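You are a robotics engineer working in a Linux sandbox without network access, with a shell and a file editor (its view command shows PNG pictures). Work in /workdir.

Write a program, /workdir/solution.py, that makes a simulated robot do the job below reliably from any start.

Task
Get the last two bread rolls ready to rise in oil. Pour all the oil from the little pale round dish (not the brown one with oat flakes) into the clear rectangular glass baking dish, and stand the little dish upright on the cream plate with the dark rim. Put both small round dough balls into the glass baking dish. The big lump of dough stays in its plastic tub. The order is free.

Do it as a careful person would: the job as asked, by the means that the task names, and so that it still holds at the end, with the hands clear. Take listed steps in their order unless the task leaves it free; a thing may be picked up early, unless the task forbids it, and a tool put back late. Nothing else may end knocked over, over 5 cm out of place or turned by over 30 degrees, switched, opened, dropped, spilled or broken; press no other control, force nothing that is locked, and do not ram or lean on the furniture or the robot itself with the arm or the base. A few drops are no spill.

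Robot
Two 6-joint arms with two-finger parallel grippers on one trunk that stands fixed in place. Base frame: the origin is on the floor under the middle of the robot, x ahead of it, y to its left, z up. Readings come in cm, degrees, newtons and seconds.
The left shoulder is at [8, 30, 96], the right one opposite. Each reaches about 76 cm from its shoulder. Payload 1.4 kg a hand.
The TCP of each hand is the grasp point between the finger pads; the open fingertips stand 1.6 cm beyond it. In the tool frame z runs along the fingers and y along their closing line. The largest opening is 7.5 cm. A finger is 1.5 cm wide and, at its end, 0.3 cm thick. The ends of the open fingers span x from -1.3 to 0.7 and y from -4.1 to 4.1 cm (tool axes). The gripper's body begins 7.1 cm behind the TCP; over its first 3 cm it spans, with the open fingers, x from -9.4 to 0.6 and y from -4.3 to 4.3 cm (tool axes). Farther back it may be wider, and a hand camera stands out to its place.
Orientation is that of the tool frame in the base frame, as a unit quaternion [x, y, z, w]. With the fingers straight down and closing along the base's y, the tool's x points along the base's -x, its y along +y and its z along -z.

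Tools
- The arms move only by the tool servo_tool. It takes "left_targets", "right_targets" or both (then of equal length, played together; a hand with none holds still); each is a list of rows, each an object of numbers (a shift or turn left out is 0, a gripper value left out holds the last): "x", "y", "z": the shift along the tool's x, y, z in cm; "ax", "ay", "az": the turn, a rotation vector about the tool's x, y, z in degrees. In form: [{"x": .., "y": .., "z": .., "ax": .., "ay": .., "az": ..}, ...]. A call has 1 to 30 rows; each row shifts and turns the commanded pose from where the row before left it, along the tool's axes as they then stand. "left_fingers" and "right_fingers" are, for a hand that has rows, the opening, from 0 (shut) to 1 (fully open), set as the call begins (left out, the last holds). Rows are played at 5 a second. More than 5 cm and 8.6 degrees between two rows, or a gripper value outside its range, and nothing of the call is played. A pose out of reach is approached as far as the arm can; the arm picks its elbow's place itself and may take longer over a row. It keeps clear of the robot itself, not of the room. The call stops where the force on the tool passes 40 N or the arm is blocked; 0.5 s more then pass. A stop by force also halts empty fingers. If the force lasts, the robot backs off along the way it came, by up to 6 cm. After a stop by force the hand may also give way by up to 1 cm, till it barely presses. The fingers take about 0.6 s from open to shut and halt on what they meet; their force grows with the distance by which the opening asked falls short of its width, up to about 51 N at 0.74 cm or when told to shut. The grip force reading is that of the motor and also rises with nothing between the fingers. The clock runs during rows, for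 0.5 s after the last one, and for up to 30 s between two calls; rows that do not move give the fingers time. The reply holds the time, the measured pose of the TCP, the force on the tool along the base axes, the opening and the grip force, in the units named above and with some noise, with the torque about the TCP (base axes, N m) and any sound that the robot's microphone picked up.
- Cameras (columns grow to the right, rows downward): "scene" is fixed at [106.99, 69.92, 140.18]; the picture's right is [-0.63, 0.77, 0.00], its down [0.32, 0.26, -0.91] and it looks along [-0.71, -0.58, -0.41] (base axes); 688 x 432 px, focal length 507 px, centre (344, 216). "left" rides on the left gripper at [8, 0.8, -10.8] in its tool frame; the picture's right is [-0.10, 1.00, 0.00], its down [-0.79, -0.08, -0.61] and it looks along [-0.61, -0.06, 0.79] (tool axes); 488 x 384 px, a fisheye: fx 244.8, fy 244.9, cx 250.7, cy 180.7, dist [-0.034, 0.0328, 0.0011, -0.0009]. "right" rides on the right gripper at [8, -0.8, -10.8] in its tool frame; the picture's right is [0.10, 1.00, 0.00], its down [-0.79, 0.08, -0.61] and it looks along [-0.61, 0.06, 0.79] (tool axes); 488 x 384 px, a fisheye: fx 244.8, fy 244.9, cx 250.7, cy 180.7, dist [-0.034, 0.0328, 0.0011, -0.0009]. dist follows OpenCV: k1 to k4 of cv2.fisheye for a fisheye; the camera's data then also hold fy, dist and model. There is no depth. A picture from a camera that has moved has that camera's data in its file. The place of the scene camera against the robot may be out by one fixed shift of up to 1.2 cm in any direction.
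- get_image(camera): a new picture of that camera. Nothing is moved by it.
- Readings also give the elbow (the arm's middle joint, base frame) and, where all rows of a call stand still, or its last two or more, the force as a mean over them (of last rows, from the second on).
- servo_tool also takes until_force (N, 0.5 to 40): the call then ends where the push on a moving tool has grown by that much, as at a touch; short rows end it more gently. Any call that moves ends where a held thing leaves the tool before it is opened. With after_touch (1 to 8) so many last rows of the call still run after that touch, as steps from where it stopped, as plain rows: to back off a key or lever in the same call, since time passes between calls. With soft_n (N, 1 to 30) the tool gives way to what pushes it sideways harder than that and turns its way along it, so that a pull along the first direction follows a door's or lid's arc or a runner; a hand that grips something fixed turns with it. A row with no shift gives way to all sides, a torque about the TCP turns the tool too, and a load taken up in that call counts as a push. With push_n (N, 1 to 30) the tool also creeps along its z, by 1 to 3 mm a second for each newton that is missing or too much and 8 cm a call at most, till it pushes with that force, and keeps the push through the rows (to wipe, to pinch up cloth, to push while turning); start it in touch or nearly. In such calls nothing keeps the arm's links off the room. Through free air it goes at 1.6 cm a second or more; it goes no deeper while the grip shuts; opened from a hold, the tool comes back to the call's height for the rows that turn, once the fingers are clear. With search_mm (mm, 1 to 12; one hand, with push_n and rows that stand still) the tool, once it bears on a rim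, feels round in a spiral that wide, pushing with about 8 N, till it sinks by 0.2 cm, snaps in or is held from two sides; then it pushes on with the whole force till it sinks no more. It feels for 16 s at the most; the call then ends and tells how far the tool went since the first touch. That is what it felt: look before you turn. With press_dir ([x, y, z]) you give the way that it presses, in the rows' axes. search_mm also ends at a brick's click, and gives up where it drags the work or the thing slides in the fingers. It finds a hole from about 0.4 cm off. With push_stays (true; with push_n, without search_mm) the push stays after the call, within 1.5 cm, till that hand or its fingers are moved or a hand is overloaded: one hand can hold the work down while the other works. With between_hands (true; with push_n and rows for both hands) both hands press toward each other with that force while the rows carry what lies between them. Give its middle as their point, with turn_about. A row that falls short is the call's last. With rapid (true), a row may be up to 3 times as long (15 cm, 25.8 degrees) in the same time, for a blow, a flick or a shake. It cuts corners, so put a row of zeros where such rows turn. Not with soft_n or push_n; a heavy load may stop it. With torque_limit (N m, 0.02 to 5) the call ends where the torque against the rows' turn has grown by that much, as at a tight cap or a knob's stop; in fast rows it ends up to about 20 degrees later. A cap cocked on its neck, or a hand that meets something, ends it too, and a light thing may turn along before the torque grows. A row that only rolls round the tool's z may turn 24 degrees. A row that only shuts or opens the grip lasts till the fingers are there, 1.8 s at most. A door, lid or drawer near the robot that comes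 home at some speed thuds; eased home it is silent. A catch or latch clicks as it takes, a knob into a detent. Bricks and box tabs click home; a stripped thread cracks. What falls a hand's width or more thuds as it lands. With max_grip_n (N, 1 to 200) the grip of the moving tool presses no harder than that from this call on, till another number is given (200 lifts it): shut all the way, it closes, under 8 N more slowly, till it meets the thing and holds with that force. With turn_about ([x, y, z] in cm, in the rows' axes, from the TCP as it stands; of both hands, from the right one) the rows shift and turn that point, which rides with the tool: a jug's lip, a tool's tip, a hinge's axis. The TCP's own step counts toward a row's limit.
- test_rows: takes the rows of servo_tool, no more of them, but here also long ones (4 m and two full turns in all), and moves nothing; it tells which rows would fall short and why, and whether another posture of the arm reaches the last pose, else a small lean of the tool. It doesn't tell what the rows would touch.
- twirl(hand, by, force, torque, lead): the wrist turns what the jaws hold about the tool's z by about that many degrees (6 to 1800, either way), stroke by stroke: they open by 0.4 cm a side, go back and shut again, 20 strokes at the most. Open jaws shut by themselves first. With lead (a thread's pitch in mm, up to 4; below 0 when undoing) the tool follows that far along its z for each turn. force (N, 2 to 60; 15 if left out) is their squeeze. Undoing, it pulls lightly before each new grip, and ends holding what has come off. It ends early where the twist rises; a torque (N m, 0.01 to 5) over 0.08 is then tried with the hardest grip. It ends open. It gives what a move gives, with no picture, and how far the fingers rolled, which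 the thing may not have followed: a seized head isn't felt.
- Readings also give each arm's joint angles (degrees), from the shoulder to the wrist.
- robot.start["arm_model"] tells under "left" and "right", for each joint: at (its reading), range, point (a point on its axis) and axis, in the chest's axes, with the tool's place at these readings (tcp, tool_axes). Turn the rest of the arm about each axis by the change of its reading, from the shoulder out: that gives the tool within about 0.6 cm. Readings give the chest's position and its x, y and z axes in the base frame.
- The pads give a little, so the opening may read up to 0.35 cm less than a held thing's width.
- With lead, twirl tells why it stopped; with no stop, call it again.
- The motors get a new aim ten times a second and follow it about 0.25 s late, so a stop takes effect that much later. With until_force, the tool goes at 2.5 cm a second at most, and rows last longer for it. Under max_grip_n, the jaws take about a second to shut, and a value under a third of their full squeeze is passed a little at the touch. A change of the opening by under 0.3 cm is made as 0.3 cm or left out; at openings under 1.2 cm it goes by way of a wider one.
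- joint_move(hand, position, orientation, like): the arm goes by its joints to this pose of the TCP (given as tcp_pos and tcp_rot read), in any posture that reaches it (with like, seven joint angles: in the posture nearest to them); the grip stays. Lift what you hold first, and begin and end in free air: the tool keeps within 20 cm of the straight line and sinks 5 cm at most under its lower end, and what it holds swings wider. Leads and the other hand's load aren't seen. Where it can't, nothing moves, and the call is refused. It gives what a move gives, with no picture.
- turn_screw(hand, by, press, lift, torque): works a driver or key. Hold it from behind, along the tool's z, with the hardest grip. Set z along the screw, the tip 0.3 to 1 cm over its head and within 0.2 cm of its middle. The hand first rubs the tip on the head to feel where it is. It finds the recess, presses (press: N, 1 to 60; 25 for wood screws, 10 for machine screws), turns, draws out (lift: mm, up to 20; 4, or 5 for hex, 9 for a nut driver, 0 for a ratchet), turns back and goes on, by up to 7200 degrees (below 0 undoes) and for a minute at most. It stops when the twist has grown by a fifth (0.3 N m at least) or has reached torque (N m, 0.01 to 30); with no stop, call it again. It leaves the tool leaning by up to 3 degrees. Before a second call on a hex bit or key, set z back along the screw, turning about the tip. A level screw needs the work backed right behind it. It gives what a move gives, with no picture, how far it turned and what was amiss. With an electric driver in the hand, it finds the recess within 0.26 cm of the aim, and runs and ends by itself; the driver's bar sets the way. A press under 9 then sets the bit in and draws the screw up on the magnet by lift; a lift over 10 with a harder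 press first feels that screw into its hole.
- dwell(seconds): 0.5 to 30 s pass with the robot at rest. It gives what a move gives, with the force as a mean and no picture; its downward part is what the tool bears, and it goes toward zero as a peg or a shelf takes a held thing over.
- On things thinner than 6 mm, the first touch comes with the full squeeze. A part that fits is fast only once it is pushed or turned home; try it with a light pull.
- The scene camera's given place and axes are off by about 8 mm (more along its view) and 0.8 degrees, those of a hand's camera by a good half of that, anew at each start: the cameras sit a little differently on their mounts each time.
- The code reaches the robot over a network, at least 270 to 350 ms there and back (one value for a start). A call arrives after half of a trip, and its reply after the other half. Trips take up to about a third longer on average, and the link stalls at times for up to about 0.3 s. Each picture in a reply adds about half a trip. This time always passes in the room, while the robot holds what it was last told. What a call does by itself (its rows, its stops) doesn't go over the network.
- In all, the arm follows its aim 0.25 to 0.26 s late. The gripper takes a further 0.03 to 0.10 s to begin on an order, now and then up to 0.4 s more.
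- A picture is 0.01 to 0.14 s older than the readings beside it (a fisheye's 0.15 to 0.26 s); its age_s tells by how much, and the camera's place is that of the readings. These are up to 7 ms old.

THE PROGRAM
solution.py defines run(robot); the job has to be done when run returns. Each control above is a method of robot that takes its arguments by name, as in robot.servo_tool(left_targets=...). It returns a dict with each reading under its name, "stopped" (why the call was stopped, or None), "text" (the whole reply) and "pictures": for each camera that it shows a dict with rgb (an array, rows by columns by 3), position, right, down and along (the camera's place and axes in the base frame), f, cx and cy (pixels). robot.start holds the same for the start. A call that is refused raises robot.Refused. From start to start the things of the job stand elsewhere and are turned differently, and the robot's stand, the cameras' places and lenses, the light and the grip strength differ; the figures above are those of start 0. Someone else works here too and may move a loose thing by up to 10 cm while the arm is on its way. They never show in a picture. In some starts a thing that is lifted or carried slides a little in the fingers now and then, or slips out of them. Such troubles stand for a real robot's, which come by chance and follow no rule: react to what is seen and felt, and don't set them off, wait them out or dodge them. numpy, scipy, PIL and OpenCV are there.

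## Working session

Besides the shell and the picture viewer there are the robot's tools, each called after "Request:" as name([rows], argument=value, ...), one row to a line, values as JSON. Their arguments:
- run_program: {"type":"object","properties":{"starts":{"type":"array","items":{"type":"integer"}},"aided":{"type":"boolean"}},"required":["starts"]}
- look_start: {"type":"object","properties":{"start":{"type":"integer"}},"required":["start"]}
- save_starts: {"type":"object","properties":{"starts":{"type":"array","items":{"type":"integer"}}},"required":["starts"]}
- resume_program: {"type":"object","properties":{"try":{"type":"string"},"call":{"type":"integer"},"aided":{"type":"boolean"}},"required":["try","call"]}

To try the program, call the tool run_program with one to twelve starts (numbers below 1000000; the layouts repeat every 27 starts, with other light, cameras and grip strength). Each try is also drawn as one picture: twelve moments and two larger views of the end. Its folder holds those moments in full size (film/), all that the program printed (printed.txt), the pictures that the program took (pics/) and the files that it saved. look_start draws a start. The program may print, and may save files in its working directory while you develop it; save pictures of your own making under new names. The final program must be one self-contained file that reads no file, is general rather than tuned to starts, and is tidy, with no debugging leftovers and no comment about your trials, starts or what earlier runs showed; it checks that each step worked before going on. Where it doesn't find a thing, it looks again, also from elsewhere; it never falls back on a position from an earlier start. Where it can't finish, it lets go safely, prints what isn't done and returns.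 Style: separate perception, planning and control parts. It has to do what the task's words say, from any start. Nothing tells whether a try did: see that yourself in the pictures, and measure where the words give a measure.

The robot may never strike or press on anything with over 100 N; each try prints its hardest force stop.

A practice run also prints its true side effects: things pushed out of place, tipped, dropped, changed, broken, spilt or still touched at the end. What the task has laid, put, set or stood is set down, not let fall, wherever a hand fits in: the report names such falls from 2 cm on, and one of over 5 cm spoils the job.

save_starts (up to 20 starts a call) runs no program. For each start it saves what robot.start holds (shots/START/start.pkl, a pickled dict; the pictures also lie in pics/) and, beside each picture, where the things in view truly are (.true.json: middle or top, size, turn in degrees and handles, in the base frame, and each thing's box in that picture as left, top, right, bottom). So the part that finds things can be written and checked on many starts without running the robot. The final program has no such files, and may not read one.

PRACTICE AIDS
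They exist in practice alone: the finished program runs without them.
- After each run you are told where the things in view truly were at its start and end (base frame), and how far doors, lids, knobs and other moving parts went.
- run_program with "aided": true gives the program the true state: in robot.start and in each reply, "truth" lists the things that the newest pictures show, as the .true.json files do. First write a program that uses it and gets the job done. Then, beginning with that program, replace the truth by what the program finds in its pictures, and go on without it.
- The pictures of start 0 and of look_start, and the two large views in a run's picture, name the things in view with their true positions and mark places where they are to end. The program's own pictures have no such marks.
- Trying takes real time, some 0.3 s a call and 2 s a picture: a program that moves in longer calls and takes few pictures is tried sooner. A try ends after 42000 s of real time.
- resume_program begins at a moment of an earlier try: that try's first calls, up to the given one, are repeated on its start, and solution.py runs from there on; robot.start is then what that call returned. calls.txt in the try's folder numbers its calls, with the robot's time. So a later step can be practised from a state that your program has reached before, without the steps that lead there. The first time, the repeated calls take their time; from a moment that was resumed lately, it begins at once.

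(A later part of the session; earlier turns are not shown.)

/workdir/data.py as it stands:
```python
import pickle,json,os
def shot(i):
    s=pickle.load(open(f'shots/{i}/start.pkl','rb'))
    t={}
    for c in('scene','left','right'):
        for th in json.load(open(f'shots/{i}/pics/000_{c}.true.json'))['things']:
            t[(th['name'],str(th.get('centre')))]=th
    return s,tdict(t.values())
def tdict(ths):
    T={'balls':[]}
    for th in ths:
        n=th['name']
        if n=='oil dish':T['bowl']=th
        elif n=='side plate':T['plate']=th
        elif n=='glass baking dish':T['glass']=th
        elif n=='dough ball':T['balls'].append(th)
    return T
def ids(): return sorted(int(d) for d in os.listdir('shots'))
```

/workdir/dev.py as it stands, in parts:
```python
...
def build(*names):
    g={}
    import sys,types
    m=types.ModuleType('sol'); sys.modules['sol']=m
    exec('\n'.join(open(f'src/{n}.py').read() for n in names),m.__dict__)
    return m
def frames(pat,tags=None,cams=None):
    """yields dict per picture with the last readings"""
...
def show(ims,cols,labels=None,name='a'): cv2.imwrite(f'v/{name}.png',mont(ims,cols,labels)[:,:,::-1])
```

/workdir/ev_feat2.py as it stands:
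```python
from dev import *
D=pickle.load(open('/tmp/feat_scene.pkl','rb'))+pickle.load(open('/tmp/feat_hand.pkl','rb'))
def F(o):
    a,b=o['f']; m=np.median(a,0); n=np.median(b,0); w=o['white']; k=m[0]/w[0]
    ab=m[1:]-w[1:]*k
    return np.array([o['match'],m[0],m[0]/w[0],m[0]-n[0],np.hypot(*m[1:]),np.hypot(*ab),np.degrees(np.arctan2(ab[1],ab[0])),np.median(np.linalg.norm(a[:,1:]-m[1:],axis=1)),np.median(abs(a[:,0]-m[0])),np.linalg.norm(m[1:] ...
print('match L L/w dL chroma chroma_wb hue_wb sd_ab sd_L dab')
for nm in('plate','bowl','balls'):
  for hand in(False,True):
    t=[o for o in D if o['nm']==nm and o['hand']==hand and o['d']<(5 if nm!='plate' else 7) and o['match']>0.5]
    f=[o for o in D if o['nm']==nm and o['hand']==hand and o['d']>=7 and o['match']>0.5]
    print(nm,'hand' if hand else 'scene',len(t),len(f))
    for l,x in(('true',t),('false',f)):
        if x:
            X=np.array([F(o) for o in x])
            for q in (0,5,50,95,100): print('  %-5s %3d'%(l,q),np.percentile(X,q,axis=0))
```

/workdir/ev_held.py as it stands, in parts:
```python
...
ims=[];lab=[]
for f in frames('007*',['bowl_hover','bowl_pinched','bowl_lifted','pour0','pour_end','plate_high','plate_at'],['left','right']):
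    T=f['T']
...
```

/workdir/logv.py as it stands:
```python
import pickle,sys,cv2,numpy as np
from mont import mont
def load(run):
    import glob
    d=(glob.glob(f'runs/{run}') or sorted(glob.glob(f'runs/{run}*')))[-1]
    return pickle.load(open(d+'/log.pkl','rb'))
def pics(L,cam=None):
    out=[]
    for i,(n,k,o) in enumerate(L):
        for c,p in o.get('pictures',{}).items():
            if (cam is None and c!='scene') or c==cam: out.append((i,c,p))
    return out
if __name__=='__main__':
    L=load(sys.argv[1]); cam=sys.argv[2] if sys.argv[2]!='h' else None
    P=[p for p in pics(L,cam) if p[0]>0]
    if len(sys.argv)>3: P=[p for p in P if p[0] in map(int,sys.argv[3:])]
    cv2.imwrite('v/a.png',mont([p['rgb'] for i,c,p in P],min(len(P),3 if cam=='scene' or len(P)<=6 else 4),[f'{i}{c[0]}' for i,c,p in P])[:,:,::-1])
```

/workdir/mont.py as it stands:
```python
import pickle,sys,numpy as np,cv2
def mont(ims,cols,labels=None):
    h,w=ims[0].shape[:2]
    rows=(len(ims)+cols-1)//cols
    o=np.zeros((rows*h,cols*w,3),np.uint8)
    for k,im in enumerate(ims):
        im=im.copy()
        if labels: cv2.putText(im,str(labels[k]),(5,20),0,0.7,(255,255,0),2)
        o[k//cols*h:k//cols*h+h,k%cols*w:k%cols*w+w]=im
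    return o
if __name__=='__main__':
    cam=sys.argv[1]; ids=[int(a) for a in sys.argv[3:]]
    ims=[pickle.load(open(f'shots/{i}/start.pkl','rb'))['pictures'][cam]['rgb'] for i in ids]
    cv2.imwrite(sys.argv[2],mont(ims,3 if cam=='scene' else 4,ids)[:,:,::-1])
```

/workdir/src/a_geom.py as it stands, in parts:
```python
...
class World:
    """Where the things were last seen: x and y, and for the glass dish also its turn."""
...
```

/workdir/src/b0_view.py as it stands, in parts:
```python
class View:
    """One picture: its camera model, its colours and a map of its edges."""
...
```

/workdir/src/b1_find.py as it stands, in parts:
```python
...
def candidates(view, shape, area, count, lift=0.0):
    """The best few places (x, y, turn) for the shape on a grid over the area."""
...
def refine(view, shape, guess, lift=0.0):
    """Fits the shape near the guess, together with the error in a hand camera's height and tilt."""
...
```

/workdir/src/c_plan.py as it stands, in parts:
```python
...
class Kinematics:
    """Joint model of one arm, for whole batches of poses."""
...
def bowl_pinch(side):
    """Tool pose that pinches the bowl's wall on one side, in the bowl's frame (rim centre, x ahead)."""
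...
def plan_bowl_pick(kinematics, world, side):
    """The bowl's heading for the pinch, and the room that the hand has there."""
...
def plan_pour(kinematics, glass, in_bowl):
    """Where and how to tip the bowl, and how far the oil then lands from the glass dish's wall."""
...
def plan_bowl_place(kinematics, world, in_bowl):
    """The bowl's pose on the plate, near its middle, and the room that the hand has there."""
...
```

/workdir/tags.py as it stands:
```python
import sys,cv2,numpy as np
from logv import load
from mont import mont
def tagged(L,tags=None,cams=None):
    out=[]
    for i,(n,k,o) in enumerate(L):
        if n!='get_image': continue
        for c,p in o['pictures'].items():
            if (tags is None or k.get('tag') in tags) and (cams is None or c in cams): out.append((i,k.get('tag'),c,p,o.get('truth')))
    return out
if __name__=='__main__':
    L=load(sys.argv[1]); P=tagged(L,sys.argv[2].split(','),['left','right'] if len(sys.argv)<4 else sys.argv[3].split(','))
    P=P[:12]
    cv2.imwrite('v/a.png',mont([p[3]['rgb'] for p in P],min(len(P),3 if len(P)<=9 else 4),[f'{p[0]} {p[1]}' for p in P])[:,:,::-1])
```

```bash
cd /workdir; cat >> ev_feat2.py <<'E'
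print()
ims=[];lab=[]
for o in D:
    x=F(o)
    ok={'plate':x[3]>18 and x[2]>.6 and x[5]<8,'bowl':x[5]<9 and x[2]>.5 and x[8]<8.5,'balls':x[5]>9 and 60<x[6]<85 and x[2]>.55}[o['nm']] and x[0]>0.48
    if ok and o['d']>=5.5: ims.append(cv2.resize(o['crop'],(150,150)));lab.append('%s %.2f'%(o['nm'][:2],x[0])); print(o['nm'],o['name'],o['place'],'%.2f'%o['size'],x.round(1))
show(ims,10,lab)
E
python ev_feat2.py | sed -n '/^$/,$p'
```

```text
bowl s1 [ 76.46 -45.45   0.  ] 1.00 [ 0.5 52.4  0.7 11.3  2.6  3.2 58.   2.7  8.1  1.3]
bowl s4 [ 30.2 -16.    0. ] 1.00 [  0.5  62.3   0.7  36.9   4.3   6.2 -92.3   2.5   3.4   5.8]
bowl s4 [ 30.2 -16.    0. ] 1.00 [  0.5  62.3   0.7  36.8   4.3   6.2 -92.3   2.5   3.4   5.8]
balls s4 [42.34 38.3   0.  ] 1.02 [ 0.7 63.2  0.7 28.9 15.6 13.7 71.4  1.9  5.5  1.7]
balls s4 [39.03 22.31  0.  ] 1.02 [ 0.5 63.2  0.7  3.6 16.8 14.8 77.5  3.3  1.4  4.2]
bowl s5 [45.84 -7.92  0.  ] 1.00 [  0.6  52.6   0.6  18.3   1.9   1.2 -85.4   3.5   6.8  13.5]
bowl s5 [45.84 -7.92  0.  ] 1.00 [  0.6  52.6   0.6  18.2   1.9   1.2 -85.4   3.5   6.8  13.5]
balls s10 [63.76  0.47  0.  ] 1.04 [ 0.5 39.3  0.6 -0.5 10.4  9.4 64.9  1.1  2.   1.5]
balls s10 [47.68 19.98  0.  ] 0.92 [ 0.5 45.   0.6  9.4 19.  17.9 75.5  0.7  0.5  9.2]
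bowl s16 [42.7  -7.02  0.  ] 1.00 [  0.6  55.7   0.7  21.7   3.    3.4 143.9   4.1   1.9  16. ]
balls s20 [44.15 27.86  0.  ] 0.95 [ 0.5 52.6  0.6  5.2 19.8 18.5 76.3  0.9  1.   9. ]
balls s32 [40.49 31.14  0.  ] 0.95 [ 0.5 50.5  0.7  8.1 20.7 19.5 75.   0.5  0.7  9. ]
balls s36 [41.15 31.14  0.  ] 0.90 [ 0.5 48.9  0.6  7.2 18.7 19.2 77.2  0.4  0.6  8.5]
balls s37 [62.12 14.45  0.  ] 1.07 [ 0.5 57.4  0.8 20.4 27.4 29.  84.1  1.   0.5 15.5]
balls 10 survey_bowl s [64.15  5.62  0.  ] 0.88 [ 0.5 42.8  0.6  7.1 19.9 18.8 76.1  0.9  0.9 10.6]
balls 22 survey_after s [58.16 33.85  0.  ] 1.04 [ 0.5 42.9  0.6 -4.5 11.9 11.6 66.7  1.   1.3  4.8]
balls 22 survey_after s [58.01 33.91  0.  ] 1.06 [ 0.5 43.   0.6 -4.  12.1 11.8 67.   0.9  1.6  4.5]
balls 22 survey_after s [58.06 33.94  0.  ] 1.07 [ 0.5 43.7  0.6 -4.3 12.4 12.  66.9  0.9  1.5  4.8]
balls 10 survey_glass l [64.61  2.31  0.  ] 1.00 [ 0.6 58.8  0.7 -4.8 20.3 19.7 77.   1.8  1.4 14.3]
balls 10 survey_glass l [45.18 19.9   0.  ] 1.02 [ 0.5 62.   0.8  7.  23.8 23.2 77.4  0.7  0.9 14.3]
bowl 10 survey_balls l [ 71.52 -23.12   0.  ] 1.00 [ 0.5 50.1  0.7 -9.9  3.6  3.  87.2  0.9  3.7  0.6]
balls 10 survey_balls l [65.59 -1.33  0.  ] 0.95 [ 0.6 57.9  0.8  3.6 20.3 19.7 77.6  1.4  1.  13.1]
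bowl 10 survey_after l [ 71.52 -22.57   0.  ] 1.00 [  0.5  50.5   0.6 -14.6   3.1   2.6  91.9   0.9   4.4   1.7]
balls 10 survey_after l [65.45  0.25  0.  ] 0.98 [ 0.6 62.6  0.8  1.4 21.3 20.7 77.4  1.8  1.2 14.2]
bowl 10 survey_after l [ 71.83 -23.86   0.  ] 1.00 [  0.5  52.6   0.6 -11.6   3.1   2.5  90.8   1.    4.7   1.1]
bowl 10 survey_after l [ 72.36 -24.24   0.  ] 1.00 [  0.5  52.6   0.6 -11.7   3.1   2.5  91.6   1.    4.6   1. ]
balls 17 survey_glass l [49.78  7.54  0.  ] 0.97 [ 0.5 46.6  0.6  0.5 11.  12.4 65.3  4.2  1.9  0.1]
balls 17 survey_glass l [56.38 25.4   0.  ] 0.98 [ 0.5 59.6  0.8  1.7 18.5 20.  79.5  0.9  1.  17.5]
balls 17 survey_bowl r [54.02 20.    0.  ] 1.02 [ 0.5 42.7  0.6 -4.5 11.6 11.6 67.1  1.6  2.6  1. ]
bowl 17 survey_balls l [59.87 -0.62  0.  ] 1.00 [ 0.5 56.8  0.7 12.6  2.7  3.1 86.2  1.4  8.1  1.4]
balls 17 survey_balls l [50.51  6.84  0.  ] 0.98 [ 0.5 49.5  0.6  1.7 11.1 12.  63.1  4.8  1.6  0.5]
balls 17 survey_balls l [69.58 13.48  0.  ] 0.96 [ 0.5 67.8  0.9  0.9 22.1 23.1 80.7  3.1  0.8 15. ]
balls 17 survey_after l [50.85  7.47  0.  ] 0.95 [ 0.5 47.7  0.6  1.6 11.2 12.6 64.7  4.3  1.9  0.5]
balls 17 survey_after l [56.73 25.17  0.  ] 0.96 [ 0.5 58.7  0.8  3.6 16.3 17.8 80.7  1.6  2.9 13.1]
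balls 17 survey_after l [55.47 26.02  0.  ] 0.98 [ 0.5 55.6  0.7  2.4 15.7 17.2 81.8  1.4  4.  12.5]
balls 17 survey_after l [50.42  7.43  0.  ] 0.97 [ 0.5 47.3  0.6  1.8 11.1 12.5 65.8  4.2  1.8  0.3]
balls 19 survey_glass l [45.58  7.78  0.  ] 0.99 [ 0.5 53.   0.7  9.8 20.9 21.9 78.7  1.   1.  11.3]
balls 19 survey_bowl r [66.72 36.    0.  ] 0.94 [ 0.6 61.2  0.8  9.4 18.4 19.4 78.3  1.6  2.3  7.5]
balls 19 survey_balls l [46.17  7.01  0.  ] 1.01 [ 0.6 51.1  0.7 11.6 20.2 21.4 78.5  1.   0.8 11.4]
balls 19 survey_after l [59.53 -1.22  0.  ] 1.00 [ 0.6 56.4  0.8 15.3 16.4 17.7 78.1  2.3  3.1  4.2]
bowl 2 survey_balls l [73.28 -4.14  0.  ] 1.00 [   0.5   55.8    0.8   14.3    4.2    0.2 -165.5    1.8    2.2    1.5]
bowl 22 survey_glass l [ 67.7  -53.55   0.  ] 1.00 [ 0.5 62.1  0.9 15.   5.4  1.6 36.   2.2  7.4  0.7]
bowl 22 survey_glass l [ 68.81 -55.96   0.  ] 1.00 [ 0.5 61.9  0.9 13.4  5.5  1.7 36.   2.3  7.7  0.9]
bowl 22 survey_glass l [ 69.44 -57.07   0.  ] 1.00 [ 0.5 62.7  0.9 14.1  5.3  1.6 30.2  2.2  7.1  1.1]
bowl 22 survey_glass l [ 69.13 -56.64   0.  ] 1.00 [ 0.5 62.2  0.9 13.5  5.5  1.7 34.7  2.2  7.5  1. ]
bowl 22 survey_balls l [ 66.9  -12.65   0.  ] 1.00 [  0.5  42.2   0.6 -10.2   2.8   1.8  85.7   1.2   4.4   0.3]
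balls 22 survey_balls l [41.35 29.37  0.  ] 1.00 [ 0.5 51.8  0.8  4.  18.4 17.2 73.5  1.9  1.1 11.5]
balls 22 survey_after l [40.52 29.38  0.  ] 1.00 [ 0.6 49.6  0.8  4.3 17.8 16.6 74.4  2.   1.6 11.2]
balls 22 survey_after l [40.68 29.07  0.  ] 1.00 [ 0.6 47.5  0.8  3.5 17.2 16.1 74.5  2.2  1.6 11.1]
bowl 22 survey_after l [48.84  2.65  0.  ] 1.00 [ 0.5 50.1  0.8 21.8  2.7  1.5 77.9  1.4  8.1  0.3]
balls 22 survey_after l [40.66 28.94  0.  ] 1.01 [ 0.6 49.5  0.8  4.8 17.6 16.4 74.5  2.3  1.8 11. ]
balls 3 survey_glass l [58.74  5.7   0.  ] 0.98 [ 0.6 56.5  0.8  2.3 16.1 17.7 78.7  1.4  0.8 12.4]
bowl 3 survey_balls l [ 68.01 -15.12   0.  ] 1.00 [ 0.5 65.9  0.8 17.9  1.5  0.1 26.3  2.   1.5  3.5]
balls 3 survey_balls l [58.78  6.62  0.  ] 0.99 [ 0.6 60.6  0.8  1.1 16.7 18.2 77.9  1.6  0.9 12.9]
bowl 3 survey_after l [ 61.79 -13.9    0.  ] 1.00 [ 0.5 45.   0.6 -9.   0.5  1.4 93.3  1.2  3.7  0.5]
balls 3 survey_after l [59.75  6.06  0.  ] 0.97 [ 0.6 56.6  0.8  2.7 16.1 17.6 78.8  1.3  0.7 11.4]
bowl 3 survey_after l [ 61.89 -13.06   0.  ] 1.00 [  0.5  45.8   0.6 -10.1   0.3   1.1  86.    1.    4.5   0.5]
balls 3 survey_after l [61.32 39.23  0.  ] 0.95 [ 0.6 61.2  0.8 -4.9 20.9 22.5 77.3  1.6  4.  21.6]
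balls 3 survey_after l [59.41  6.26  0.  ] 0.99 [ 0.6 58.1  0.8  2.  16.3 17.8 78.5  1.6  0.7 12.7]
balls 3 survey_after l [61.08 38.38  0.  ] 0.95 [ 0.6 63.   0.8 -1.5 20.8 22.4 77.1  1.8  3.8 22.4]
balls 3 survey_after l [59.08  6.71  0.  ] 0.98 [ 0.6 58.5  0.8  2.  16.5 18.  78.3  1.4  0.7 12.5]
balls 3 survey_after l [59.56  6.44  0.  ] 0.98 [ 0.6 61.5  0.8  2.6 17.3 18.5 78.2  1.7  0.8 13.1]
balls 3 survey_after l [61.03 36.53  0.  ] 0.97 [ 0.6 59.5  0.8  3.3 18.7 20.4 77.5  2.2  3.7 19.7]
balls 3 survey_after l [58.73  6.57  0.  ] 0.97 [ 0.6 53.3  0.8  2.5 15.1 16.6 78.7  1.5  0.8 11.1]
```

View /workdir/v/a.png

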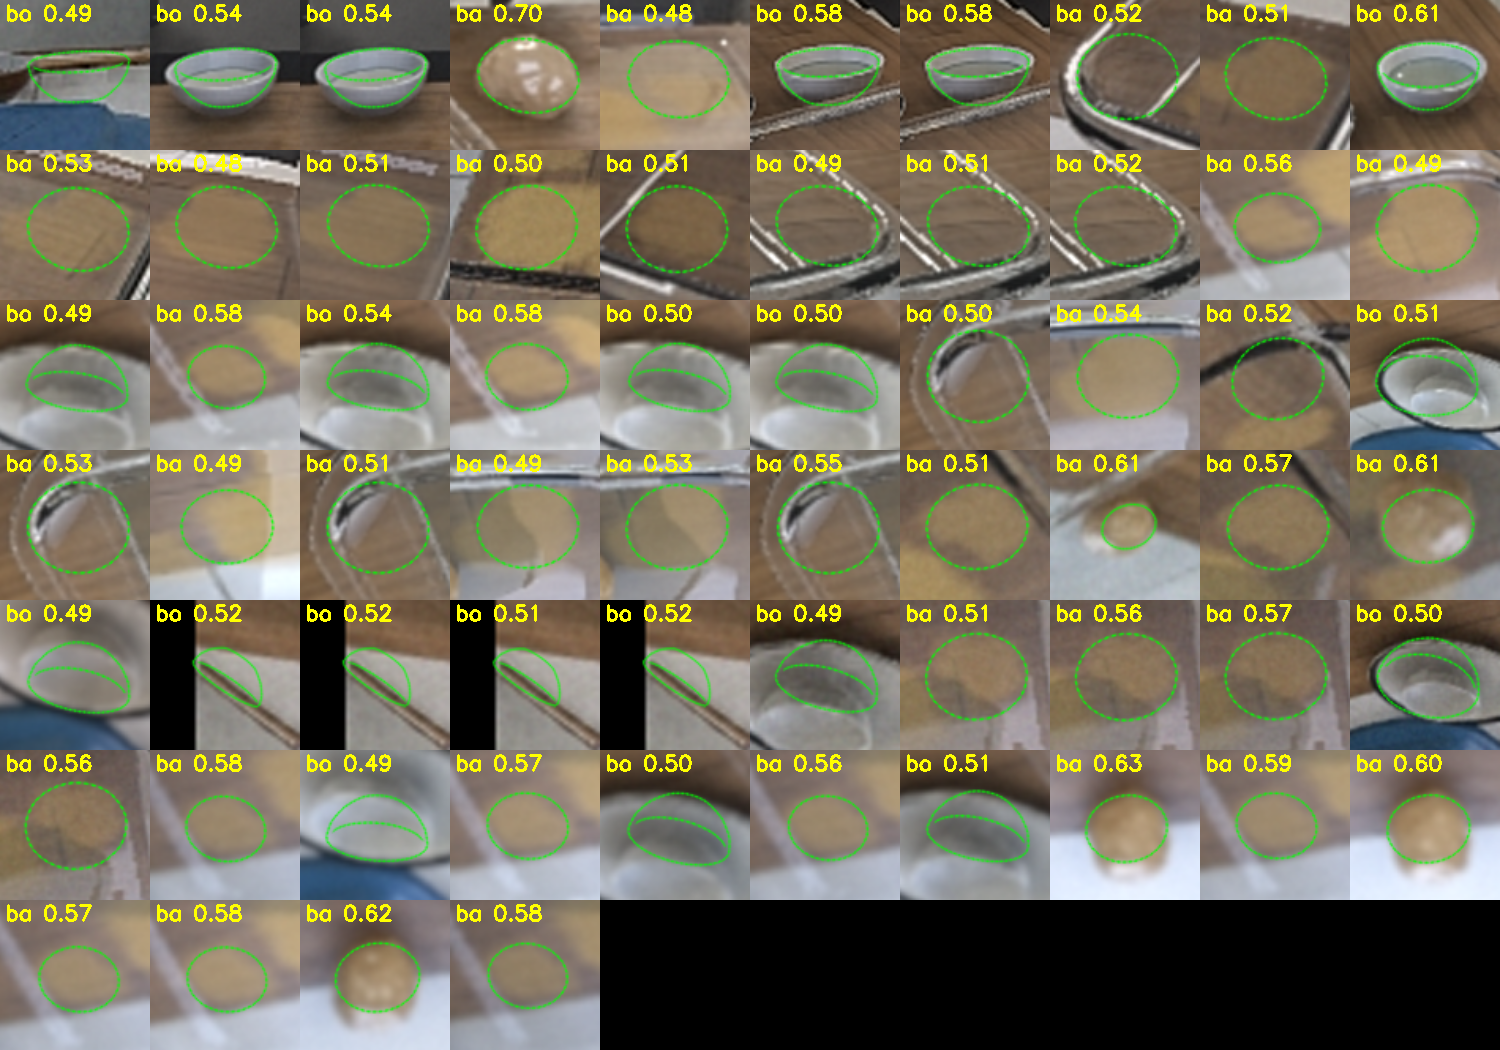

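```bash
cd /workdir; grep -h "TRUTH \(bowl_\|pour\|plate_[ha]\)" runs/007_start22/dbg.txt runs/007_start0/dbg.txt | cut -c1-60; cat runs/007_start22/printed.txt | tail -5
cat > /tmp/c.py <<'E'
import sys; sys.path.insert(0,'.')
from dev import *
D=pickle.load(open('/tmp/feat_scene.pkl','rb'))+pickle.load(open('/tmp/feat_hand.pkl','rb'))
for hand in (False,True):
  for l,c in(('true',lambda o:o['d']<4 and o['match']>.55),('false',lambda o:o['d']>7 and o['match']>.48)):
    X=[]
    for o in D:
        a,b=o['f']; m=np.median(a,0); w=o['white']; ab=m[1:]-w[1:]*m[0]/w[0]; h=np.degrees(np.arctan2(ab[1],ab[0]))
        if o['nm']=='balls' and o['hand']==hand and c(o) and np.hypot(*ab)>9 and 60<h<85 and m[0]/w[0]>.55:
            X.append([np.subtract(*np.percentile(a[:,0],[90,10]))/m[0],(np.percentile(a[:,0],95)-m[0])/m[0],np.subtract(*np.percentile(a[:,0],[75,25]))/m[0]])
    X=np.array(X); print(hand,l,len(X)); print(np.percentile(X,[0,5,25,50,75,90,100],axis=0).T)
S=build('a_geom','c_plan','b0_view','b1_find')
for f in frames('007*',['pour0','pour_end','survey_after'],['scene']):
    V=S.View(f['pic']); g=f['T']['glass']; t=np.array([*g['centre'][:2],(g['yaw']+90)%180-90])
    if f['tag']=='survey_after': continue
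    ss=sorted([S.refine(V,S.GLASS,c) for c in S.candidates(V,S.GLASS,(t[:2]-15,t[:2]+15),4)],key=lambda s:-s.match)
    print(f['name'],[('%.2f'%s.match,(s.place-t).round(1).tolist()) for s in ss[:3]])
E
python /tmp/c.py
```

```text
TRUTH bowl_hover bowl [44.1, -7.0, 91.5] 0 balls [[60.9, 41.
TRUTH bowl_near bowl [44.1, -7.0, 91.5] 0 balls [[60.9, 41.1
TRUTH bowl_at bowl [44.1, -7.0, 91.5] 0 balls [[60.9, 41.1, 
TRUTH bowl_pinched bowl [44.2, -7.2, 91.5] 1 balls [[60.9, 4
TRUTH bowl_lifted bowl [43.5, -7.5, 97.4] 2 balls [[60.9, 41
TRUTH pour0 bowl [49.5, 19.5, 97.4] 3 balls [[60.9, 41.1, 91
TRUTH pour28 bowl [50.0, 19.5, 96.3] 30 balls [[60.9, 41.1, 
TRUTH pour_end bowl [46.8, 23.8, 106.6] 112 balls [[60.9, 41
TRUTH plate_high bowl [61.4, -4.9, 96.7] 3 balls [[60.9, 41.
TRUTH plate_hover bowl [61.8, -4.9, 93.7] 3 balls [[60.9, 41
TRUTH plate_at bowl [62.7, -4.5, 92.1] 4 balls [[60.9, 41.1,
TRUTH bowl_hover bowl [36.1, 9.3, 91.5] 0 balls [[55.9, 51.1
TRUTH bowl_near bowl [36.1, 9.3, 91.5] 0 balls [[55.9, 51.1,
TRUTH bowl_at bowl [36.1, 9.3, 91.5] 0 balls [[55.9, 51.1, 9
TRUTH bowl_pinched bowl [35.9, 8.6, 92.0] 14 balls [[55.9, 5
TRUTH bowl_lifted bowl [35.4, 8.8, 98.7] 12 balls [[55.9, 51
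TRUTH pour0 bowl [51.7, 33.5, 99.2] 12 balls [[55.9, 51.1, 9
TRUTH pour28 bowl [52.4, 34.0, 100.3] 29 balls [[55.9, 51.1,
TRUTH pour_end bowl [53.9, 30.5, 103.4] 112 balls [[55.9, 51
TRUTH plate_high bowl [56.7, 5.1, 99.7] 14 balls [[55.9, 51.
TRUTH plate_hover bowl [56.7, 5.1, 96.1] 14 balls [[55.9, 51
TRUTH plate_at bowl [57.1, 4.6, 92.7] 15 balls [[55.9, 51.1,
False true 135
[[0.12 0.2  0.26 0.31 0.36 0.4  0.47]
 [0.07 0.12 0.19 0.23 0.28 0.33 0.37]
 [0.05 0.08 0.1  0.13 0.16 0.18 0.23]]
False false 11
[[0.04 0.04 0.05 0.08 0.14 0.17 0.23]
 [0.02 0.02 0.03 0.04 0.09 0.11 0.24]
 [0.02 0.02 0.03 0.04 0.07 0.09 0.11]]
True true 64
[[0.19 0.2  0.23 0.27 0.31 0.36 0.64]
 [0.09 0.11 0.17 0.21 0.25 0.29 0.48]
 [0.05 0.08 0.09 0.1  0.13 0.16 0.46]]
True false 25
[[0.06 0.07 0.07 0.13 0.18 0.22 0.27]
 [0.02 0.02 0.03 0.03 0.06 0.29 0.35]
 [0.03 0.03 0.03 0.05 0.08 0.1  0.12]]
0 pour0 s [('0.66', [-0.3, -0.2, 0.3]), ('0.66', [-0.3, -0.2, 0.3]), ('0.35', [7.2, -7.9, -90.3])]
0 pour_end s [('0.59', [-0.3, -0.3, -0.2]), ('0.59', [-0.3, -0.3, -0.2]), ('0.34', [1.4, -15.7, -7.2])]
10 pour0 s [('0.69', [-1.2, 0.3, -0.1]), ('0.69', [-1.2, 0.3, -0.1]), ('0.69', [-1.2, 0.3, -0.1])]
10 pour_end s [('0.64', [-1.1, 0.2, -0.0]), ('0.64', [-1.1, 0.2, -0.0]), ('0.64', [-1.1, 0.2, -0.0])]
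14 pour0 s [('0.62', [0.3, -0.3, -1.2]), ('0.62', [0.3, -0.3, -1.3]), ('0.62', [0.3, -0.3, -1.3])]
14 pour_end s [('0.63', [0.3, -0.3, -1.0]), ('0.63', [0.3, -0.3, -1.0]), ('0.63', [0.3, -0.3, -1.0])]
17 pour0 s [('0.65', [-1.1, 0.5, -1.3]), ('0.65', [-1.0, 0.5, -1.3]), ('0.65', [-1.1, 0.5, -1.3])]
17 pour_end s [('0.68', [-1.0, 0.5, -0.8]), ('0.68', [-1.0, 0.5, -0.8]), ('0.68', [-1.0, 0.5, -0.8])]
19 pour0 s [('0.63', [2.0, 0.4, 0.5]), ('0.62', [1.3, 0.4, -0.0]), ('0.62', [1.2, 0.4, -0.1])]
19 pour_end s [('0.62', [0.7, 0.4, -0.2]), ('0.62', [0.7, 0.4, -0.3]), ('0.62', [0.8, 0.4, -0.2])]
2 pour0 s [('0.51', [-1.6, -1.4, 0.7]), ('0.51', [-1.6, -1.4, 0.7]), ('0.51', [-1.6, -1.4, 0.7])]
2 pour_end s [('0.56', [-1.6, -1.4, 0.1]), ('0.56', [-1.6, -1.4, 0.0]), ('0.56', [-1.6, -1.4, 0.1])]
22 pour0 s [('0.59', [0.2, -1.9, 1.7]), ('0.59', [0.2, -1.9, 1.7]), ('0.59', [0.2, -1.9, 1.8])]
22 pour_end s [('0.67', [0.2, -2.0, 1.3]), ('0.67', [0.2, -2.0, 1.3]), ('0.67', [0.2, -2.0, 1.3])]
3 pour0 s [('0.62', [-0.6, -0.1, -1.0]), ('0.62', [-0.6, -0.1, -0.9]), ('0.62', [-0.6, -0.1, -0.9])]
3 pour_end s [('0.60', [-0.6, -0.0, 2.4]), ('0.60', [-0.7, -0.0, 2.3]), ('0.60', [-0.7, -0.0, 2.4])]
```

```bash
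cd /workdir; cat > ev_plan.py <<'E'
from dev import *
import time
S=build('a_geom','c_plan')
lean=float(sys.argv[1]); S.PINCH_LEAN=lean
for i in range(27):
    s,T=shot(i); g=T['glass']
    W=S.World(np.array(T['bowl']['centre'][:2]),np.array(T['plate']['centre'][:2]),np.array([*g['centre'][:2],(g['yaw']+90)%180-90]),[np.array(b['centre'][:2]) for b in T['balls']])
    line='%2d b%s p%s g%s'%(i,W.bowl.round(),W.plate.round(),W.glass.round()); t0=time.time()
    for h in('left','right'):
        K=S.Kinematics(s,h)
        for side in(-1,1):
            a=S.plan_bowl_pick(K,W,side)[1]; b=S.plan_pour(K,W.glass,S.bowl_pinch(side))[1]; c=S.plan_bowl_place(K,W,S.bowl_pinch(side))
            line+=' |%s%+d %4.1f %4.1f %4.1f'%(h[0],side,min(a,9),b,min(c[1],9))
    print(line,'%.1fs'%(time.time()-t0),flush=True)
E
export OMP_NUM_THREADS=1; python ev_plan.py 50 > /tmp/50 & python ev_plan.py 43 > /tmp/43; wait; cat /tmp/43; echo; cut -d'|' -f2- /tmp/50
```

```text
 0 b[36.  9.] p[57.  5.] g[51. 30.  0.] |l-1  7.3  9.2  4.0 |l+1  4.0  9.2  4.6 |r-1  7.9 -inf  9.0 |r+1  7.3 -inf  8.9 1.8s
 1 b[ 46. -11.] p[62.  0.] g[56. 25.  0.] |l-1  9.0  9.3  5.3 |l+1  5.1  9.0  4.4 |r-1  9.0 -inf  9.0 |r+1  9.0 -inf  8.2 1.8s
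 2 b[47.  1.] p[62.  0.] g[54. 29. -5.] |l-1  7.8  9.1  6.3 |l+1  4.8  9.2  7.3 |r-1  4.1 -inf  9.0 |r+1  8.1 -inf  9.0 1.8s
 3 b[ 36. -14.] p[57. -5.] g[46. 20. -3.] |l-1  9.0  9.4  4.4 |l+1  8.3  9.0  3.9 |r-1  9.0  8.7  9.0 |r+1  9.0  8.8  8.2 0.5s
 4 b[ 39. -15.] p[ 62. -10.] g[53. 16.  2.] |l-1  7.4  9.7 -0.1 |l+1  6.3  8.8  3.9 |r-1  9.0  9.0  9.0 |r+1  9.0  9.3  8.1 0.5s
 5 b[46. -1.] p[62.  0.] g[52. 26. 14.] |l-1  5.4  9.7  5.2 |l+1  4.1  8.8  5.1 |r-1  5.0  5.9  9.0 |r+1  7.2  5.4  9.0 1.2s
 6 b[ 43. -11.] p[62. -5.] g[53. 20. -6.] |l-1  9.0  9.3  4.0 |l+1  6.6  9.0  4.7 |r-1  9.0  8.3  9.0 |r+1  9.0  8.0  7.6 0.7s
 7 b[ 40. -11.] p[ 62. -10.] g[52. 15. -2.] |l-1  4.1  9.6 -0.3 |l+1  4.0  8.9  3.8 |r-1  9.0  9.0  9.0 |r+1  8.6 10.3  7.0 0.5s
 8 b[ 40. -11.] p[57.  0.] g[51. 25.  0.] |l-1  9.0  9.3  4.7 |l+1  5.5  9.0  4.1 |r-1  9.0  4.8  9.0 |r+1  9.0  4.8  8.4 1.4s
 9 b[41. -5.] p[57.  0.] g[50. 24. -1.] |l-1  6.2  9.3  5.5 |l+1  4.5  9.0  4.4 |r-1  6.9  6.0  9.0 |r+1  8.4  6.6  7.3 0.9s
10 b[ 51. -11.] p[ 67. -15.] g[56. 12. -7.] |l-1  3.6  9.5 -inf |l+1  4.1  8.9 -inf |r-1  5.4  9.0  9.0 |r+1  6.4  8.9  8.2 0.5s
11 b[ 40. -11.] p[62. -5.] g[56. 20.  0.] |l-1  9.0  9.4  3.5 |l+1  7.7  8.9  4.0 |r-1  9.0  6.6  9.0 |r+1  9.0  7.1  7.7 0.8s
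12 b[ 42. -10.] p[ 62. -10.] g[56. 15.  0.] |l-1  6.1  9.6 -0.1 |l+1  4.4  8.8  4.0 |r-1  9.0  7.8  9.0 |r+1  9.0  8.1  7.3 0.7s
13 b[ 43. -11.] p[ 62. -10.] g[56. 15.  0.] |l-1  5.7  9.6 -0.1 |l+1  4.4  8.8  3.2 |r-1  9.0  7.8  9.0 |r+1  8.7  8.1  7.3 0.7s
14 b[44.  4.] p[62.  5.] g[56. 30.  0.] |l-1  8.9  9.2  4.4 |l+1  4.3  9.2  4.0 |r-1  7.1 -inf  9.0 |r+1  9.0 -inf  9.0 1.8s
15 b[ 41. -11.] p[ 62. -10.] g[56. 15.  0.] |l-1  6.7  9.6 -0.1 |l+1  4.3  8.8  3.2 |r-1  9.0  7.8  9.0 |r+1  9.0  8.1  7.3 0.7s
16 b[46. -1.] p[62.  0.] g[53. 29.  0.] |l-1  8.2  9.2  6.1 |l+1  4.6  9.1  7.8 |r-1  5.4 -inf  9.0 |r+1  8.4 -inf  9.0 1.8s
17 b[ 54. -16.] p[ 72. -10.] g[64. 18. -8.] |l-1 -inf  9.3 -inf |l+1 -inf  9.1 -inf |r-1  9.0  4.2  9.0 |r+1  9.0  3.8  9.0 1.8s
18 b[50. -7.] p[ 72. -10.] g[62. 13.  2.] |l-1  5.3  9.7 -inf |l+1  1.9  8.9 -inf |r-1  9.0  5.8  9.0 |r+1  4.1  5.8  6.7 1.0s
19 b[ 42. -18.] p[ 62. -20.] g[51.  3. -1.] |l-1  2.1 10.1 -inf |l+1  1.6  8.8 -inf |r-1  9.0  9.2  9.0 |r+1  4.1 10.5  4.3 0.5s
20 b[ 40. -14.] p[62. -5.] g[53. 22.  5.] |l-1  9.0  9.5  3.7 |l+1  9.0  8.9  5.9 |r-1  9.0  5.8  9.0 |r+1  9.0  6.1  9.0 1.1s
21 b[42. -3.] p[62.  0.] g[56. 25.  0.] |l-1  8.9  9.3  5.3 |l+1  4.9  9.0  4.4 |r-1  9.0 -inf  9.0 |r+1  9.0 -inf  8.2 1.9s
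22 b[44. -7.] p[62. -5.] g[50. 23.  4.] |l-1  5.6  9.5  4.3 |l+1  4.4  8.9  7.4 |r-1  7.9  8.1  9.0 |r+1  9.0  7.7  9.0 0.7s
23 b[45. -2.] p[62.  0.] g[55. 25.  2.] |l-1  6.2  9.4  4.7 |l+1  4.0  9.0  4.1 |r-1  6.8  4.5  9.0 |r+1  9.0  5.1  7.9 1.4s
24 b[46. -8.] p[62.  0.] g[56. 25.  0.] |l-1  9.0  9.3  5.3 |l+1  4.4  9.0  4.4 |r-1  8.4 -inf  9.0 |r+1  8.7 -inf  8.2 1.8s
25 b[45.  1.] p[62. -5.] g[56. 20.  0.] |l-1  4.8  9.4  3.5 |l+1  1.8  8.9  4.0 |r-1  5.0  6.6  9.0 |r+1  4.0  7.1  7.7 0.9s
26 b[42. -6.] p[62.  0.] g[53. 24.  2.] |l-1  8.5  9.4  4.4 |l+1  6.5  9.0  4.6 |r-1  9.0  6.1  9.0 |r+1  9.0  5.8  7.6 1.2s

l-1  6.9  9.2  5.3 |l+1  4.3  9.2  4.7 |r-1  7.8  4.3  9.0 |r+1  7.2  4.6  9.0 1.4s
l-1  9.0  9.3  4.8 |l+1  5.1  9.0  4.4 |r-1  9.0  6.1  9.0 |r+1  9.0  5.8  8.7 1.1s
l-1  7.5  9.1  5.9 |l+1  4.7  9.2  7.4 |r-1  4.0  4.3  9.0 |r+1  8.1  4.2  9.0 1.5s
l-1  9.0  9.4  3.9 |l+1  8.5  9.0  4.8 |r-1  9.0 10.0  9.0 |r+1  9.0 10.7  8.7 0.5s
l-1  6.9  9.7  2.9 |l+1  5.8  8.8  4.0 |r-1  9.0  9.6  9.0 |r+1  9.0 10.1  8.6 0.5s
l-1  4.9  9.7  4.9 |l+1  4.2  8.8  5.1 |r-1  5.0  7.5  9.0 |r+1  7.8  7.2  9.0 0.7s
l-1  8.7  9.3  4.6 |l+1  6.6  9.0  4.8 |r-1  9.0  9.6  9.0 |r+1  9.0 10.0  8.2 0.5s
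l-1  5.8  9.6  3.6 |l+1  4.1  8.9  3.7 |r-1  9.0  9.7  9.0 |r+1  9.0 10.2  7.5 0.5s
l-1  9.0  9.3  4.3 |l+1  5.5  9.0  4.1 |r-1  9.0  8.2  9.0 |r+1  9.0  7.9  9.0 0.7s
l-1  5.7  9.3  5.1 |l+1  4.4  9.0  4.6 |r-1  6.8  8.4  9.0 |r+1  8.4  9.0  7.8 0.5s
l-1  5.2  9.5 -inf |l+1  4.2  8.9 -inf |r-1  5.3  9.8  9.0 |r+1  6.8 10.3  8.7 0.5s
l-1  9.0  9.4  3.9 |l+1  7.3  8.9  4.0 |r-1  9.0  8.6  9.0 |r+1  9.0  9.1  8.3 0.5s
l-1  5.6  9.6  2.2 |l+1  4.7  8.9  4.0 |r-1  9.0  9.6  9.0 |r+1  9.0 10.1  7.8 0.5s
l-1  5.2  9.6  2.2 |l+1  4.6  8.9  4.0 |r-1  9.0  9.6  9.0 |r+1  9.0 10.1  7.8 0.5s
l-1  8.4  9.2  4.0 |l+1  4.4  9.2  4.0 |r-1  7.1 -inf  9.0 |r+1  9.0 -inf  9.0 1.6s
l-1  6.2  9.6  2.2 |l+1  4.4  8.9  4.0 |r-1  9.0  9.6  9.0 |r+1  9.0 10.1  7.8 0.5s
l-1  7.8  9.2  5.8 |l+1  4.5  9.1  7.6 |r-1  5.3  4.3  9.0 |r+1  8.4  4.6  9.0 1.4s
l-1  8.8  9.3 -inf |l+1  6.9  9.1 -inf |r-1  9.0  4.2  9.0 |r+1  9.0  5.0  9.0 1.3s
l-1  4.8  9.7 -inf |l+1  2.2  8.9 -inf |r-1  9.0  8.9  9.0 |r+1  4.0  9.3  6.0 0.5s
l-1  3.7 10.2 -inf |l+1  2.1  8.8 -inf |r-1  9.0  9.0  8.8 |r+1  4.6 10.5  4.7 0.5s
l-1  9.0  9.5  5.3 |l+1  9.0  8.9  5.0 |r-1  9.0  8.7  9.0 |r+1  9.0  9.1  9.0 0.5s
l-1  8.4  9.3  4.8 |l+1  4.5  9.0  4.4 |r-1  9.0  6.1  9.0 |r+1  9.0  5.8  8.7 1.2s
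l-1  5.2  9.5  4.0 |l+1  4.8  8.9  6.4 |r-1  7.8  9.4  9.0 |r+1  9.0  9.7  9.0 0.5s
l-1  5.7  9.4  4.3 |l+1  4.7  9.0  4.1 |r-1  6.8  6.5  9.0 |r+1  9.0  7.1  8.4 0.9s
l-1  9.0  9.3  4.8 |l+1  4.3  9.0  4.4 |r-1  8.4  6.1  9.0 |r+1  8.7  5.8  8.7 1.2s
l-1  4.4  9.4  3.9 |l+1  2.1  8.9  4.0 |r-1  4.9  8.6  9.0 |r+1  4.0  9.1  8.3 0.5s
l-1  8.1  9.4  3.9 |l+1  6.0  9.0  4.7 |r-1  9.0  8.1  9.0 |r+1  9.0  7.7  8.1 0.7s
```

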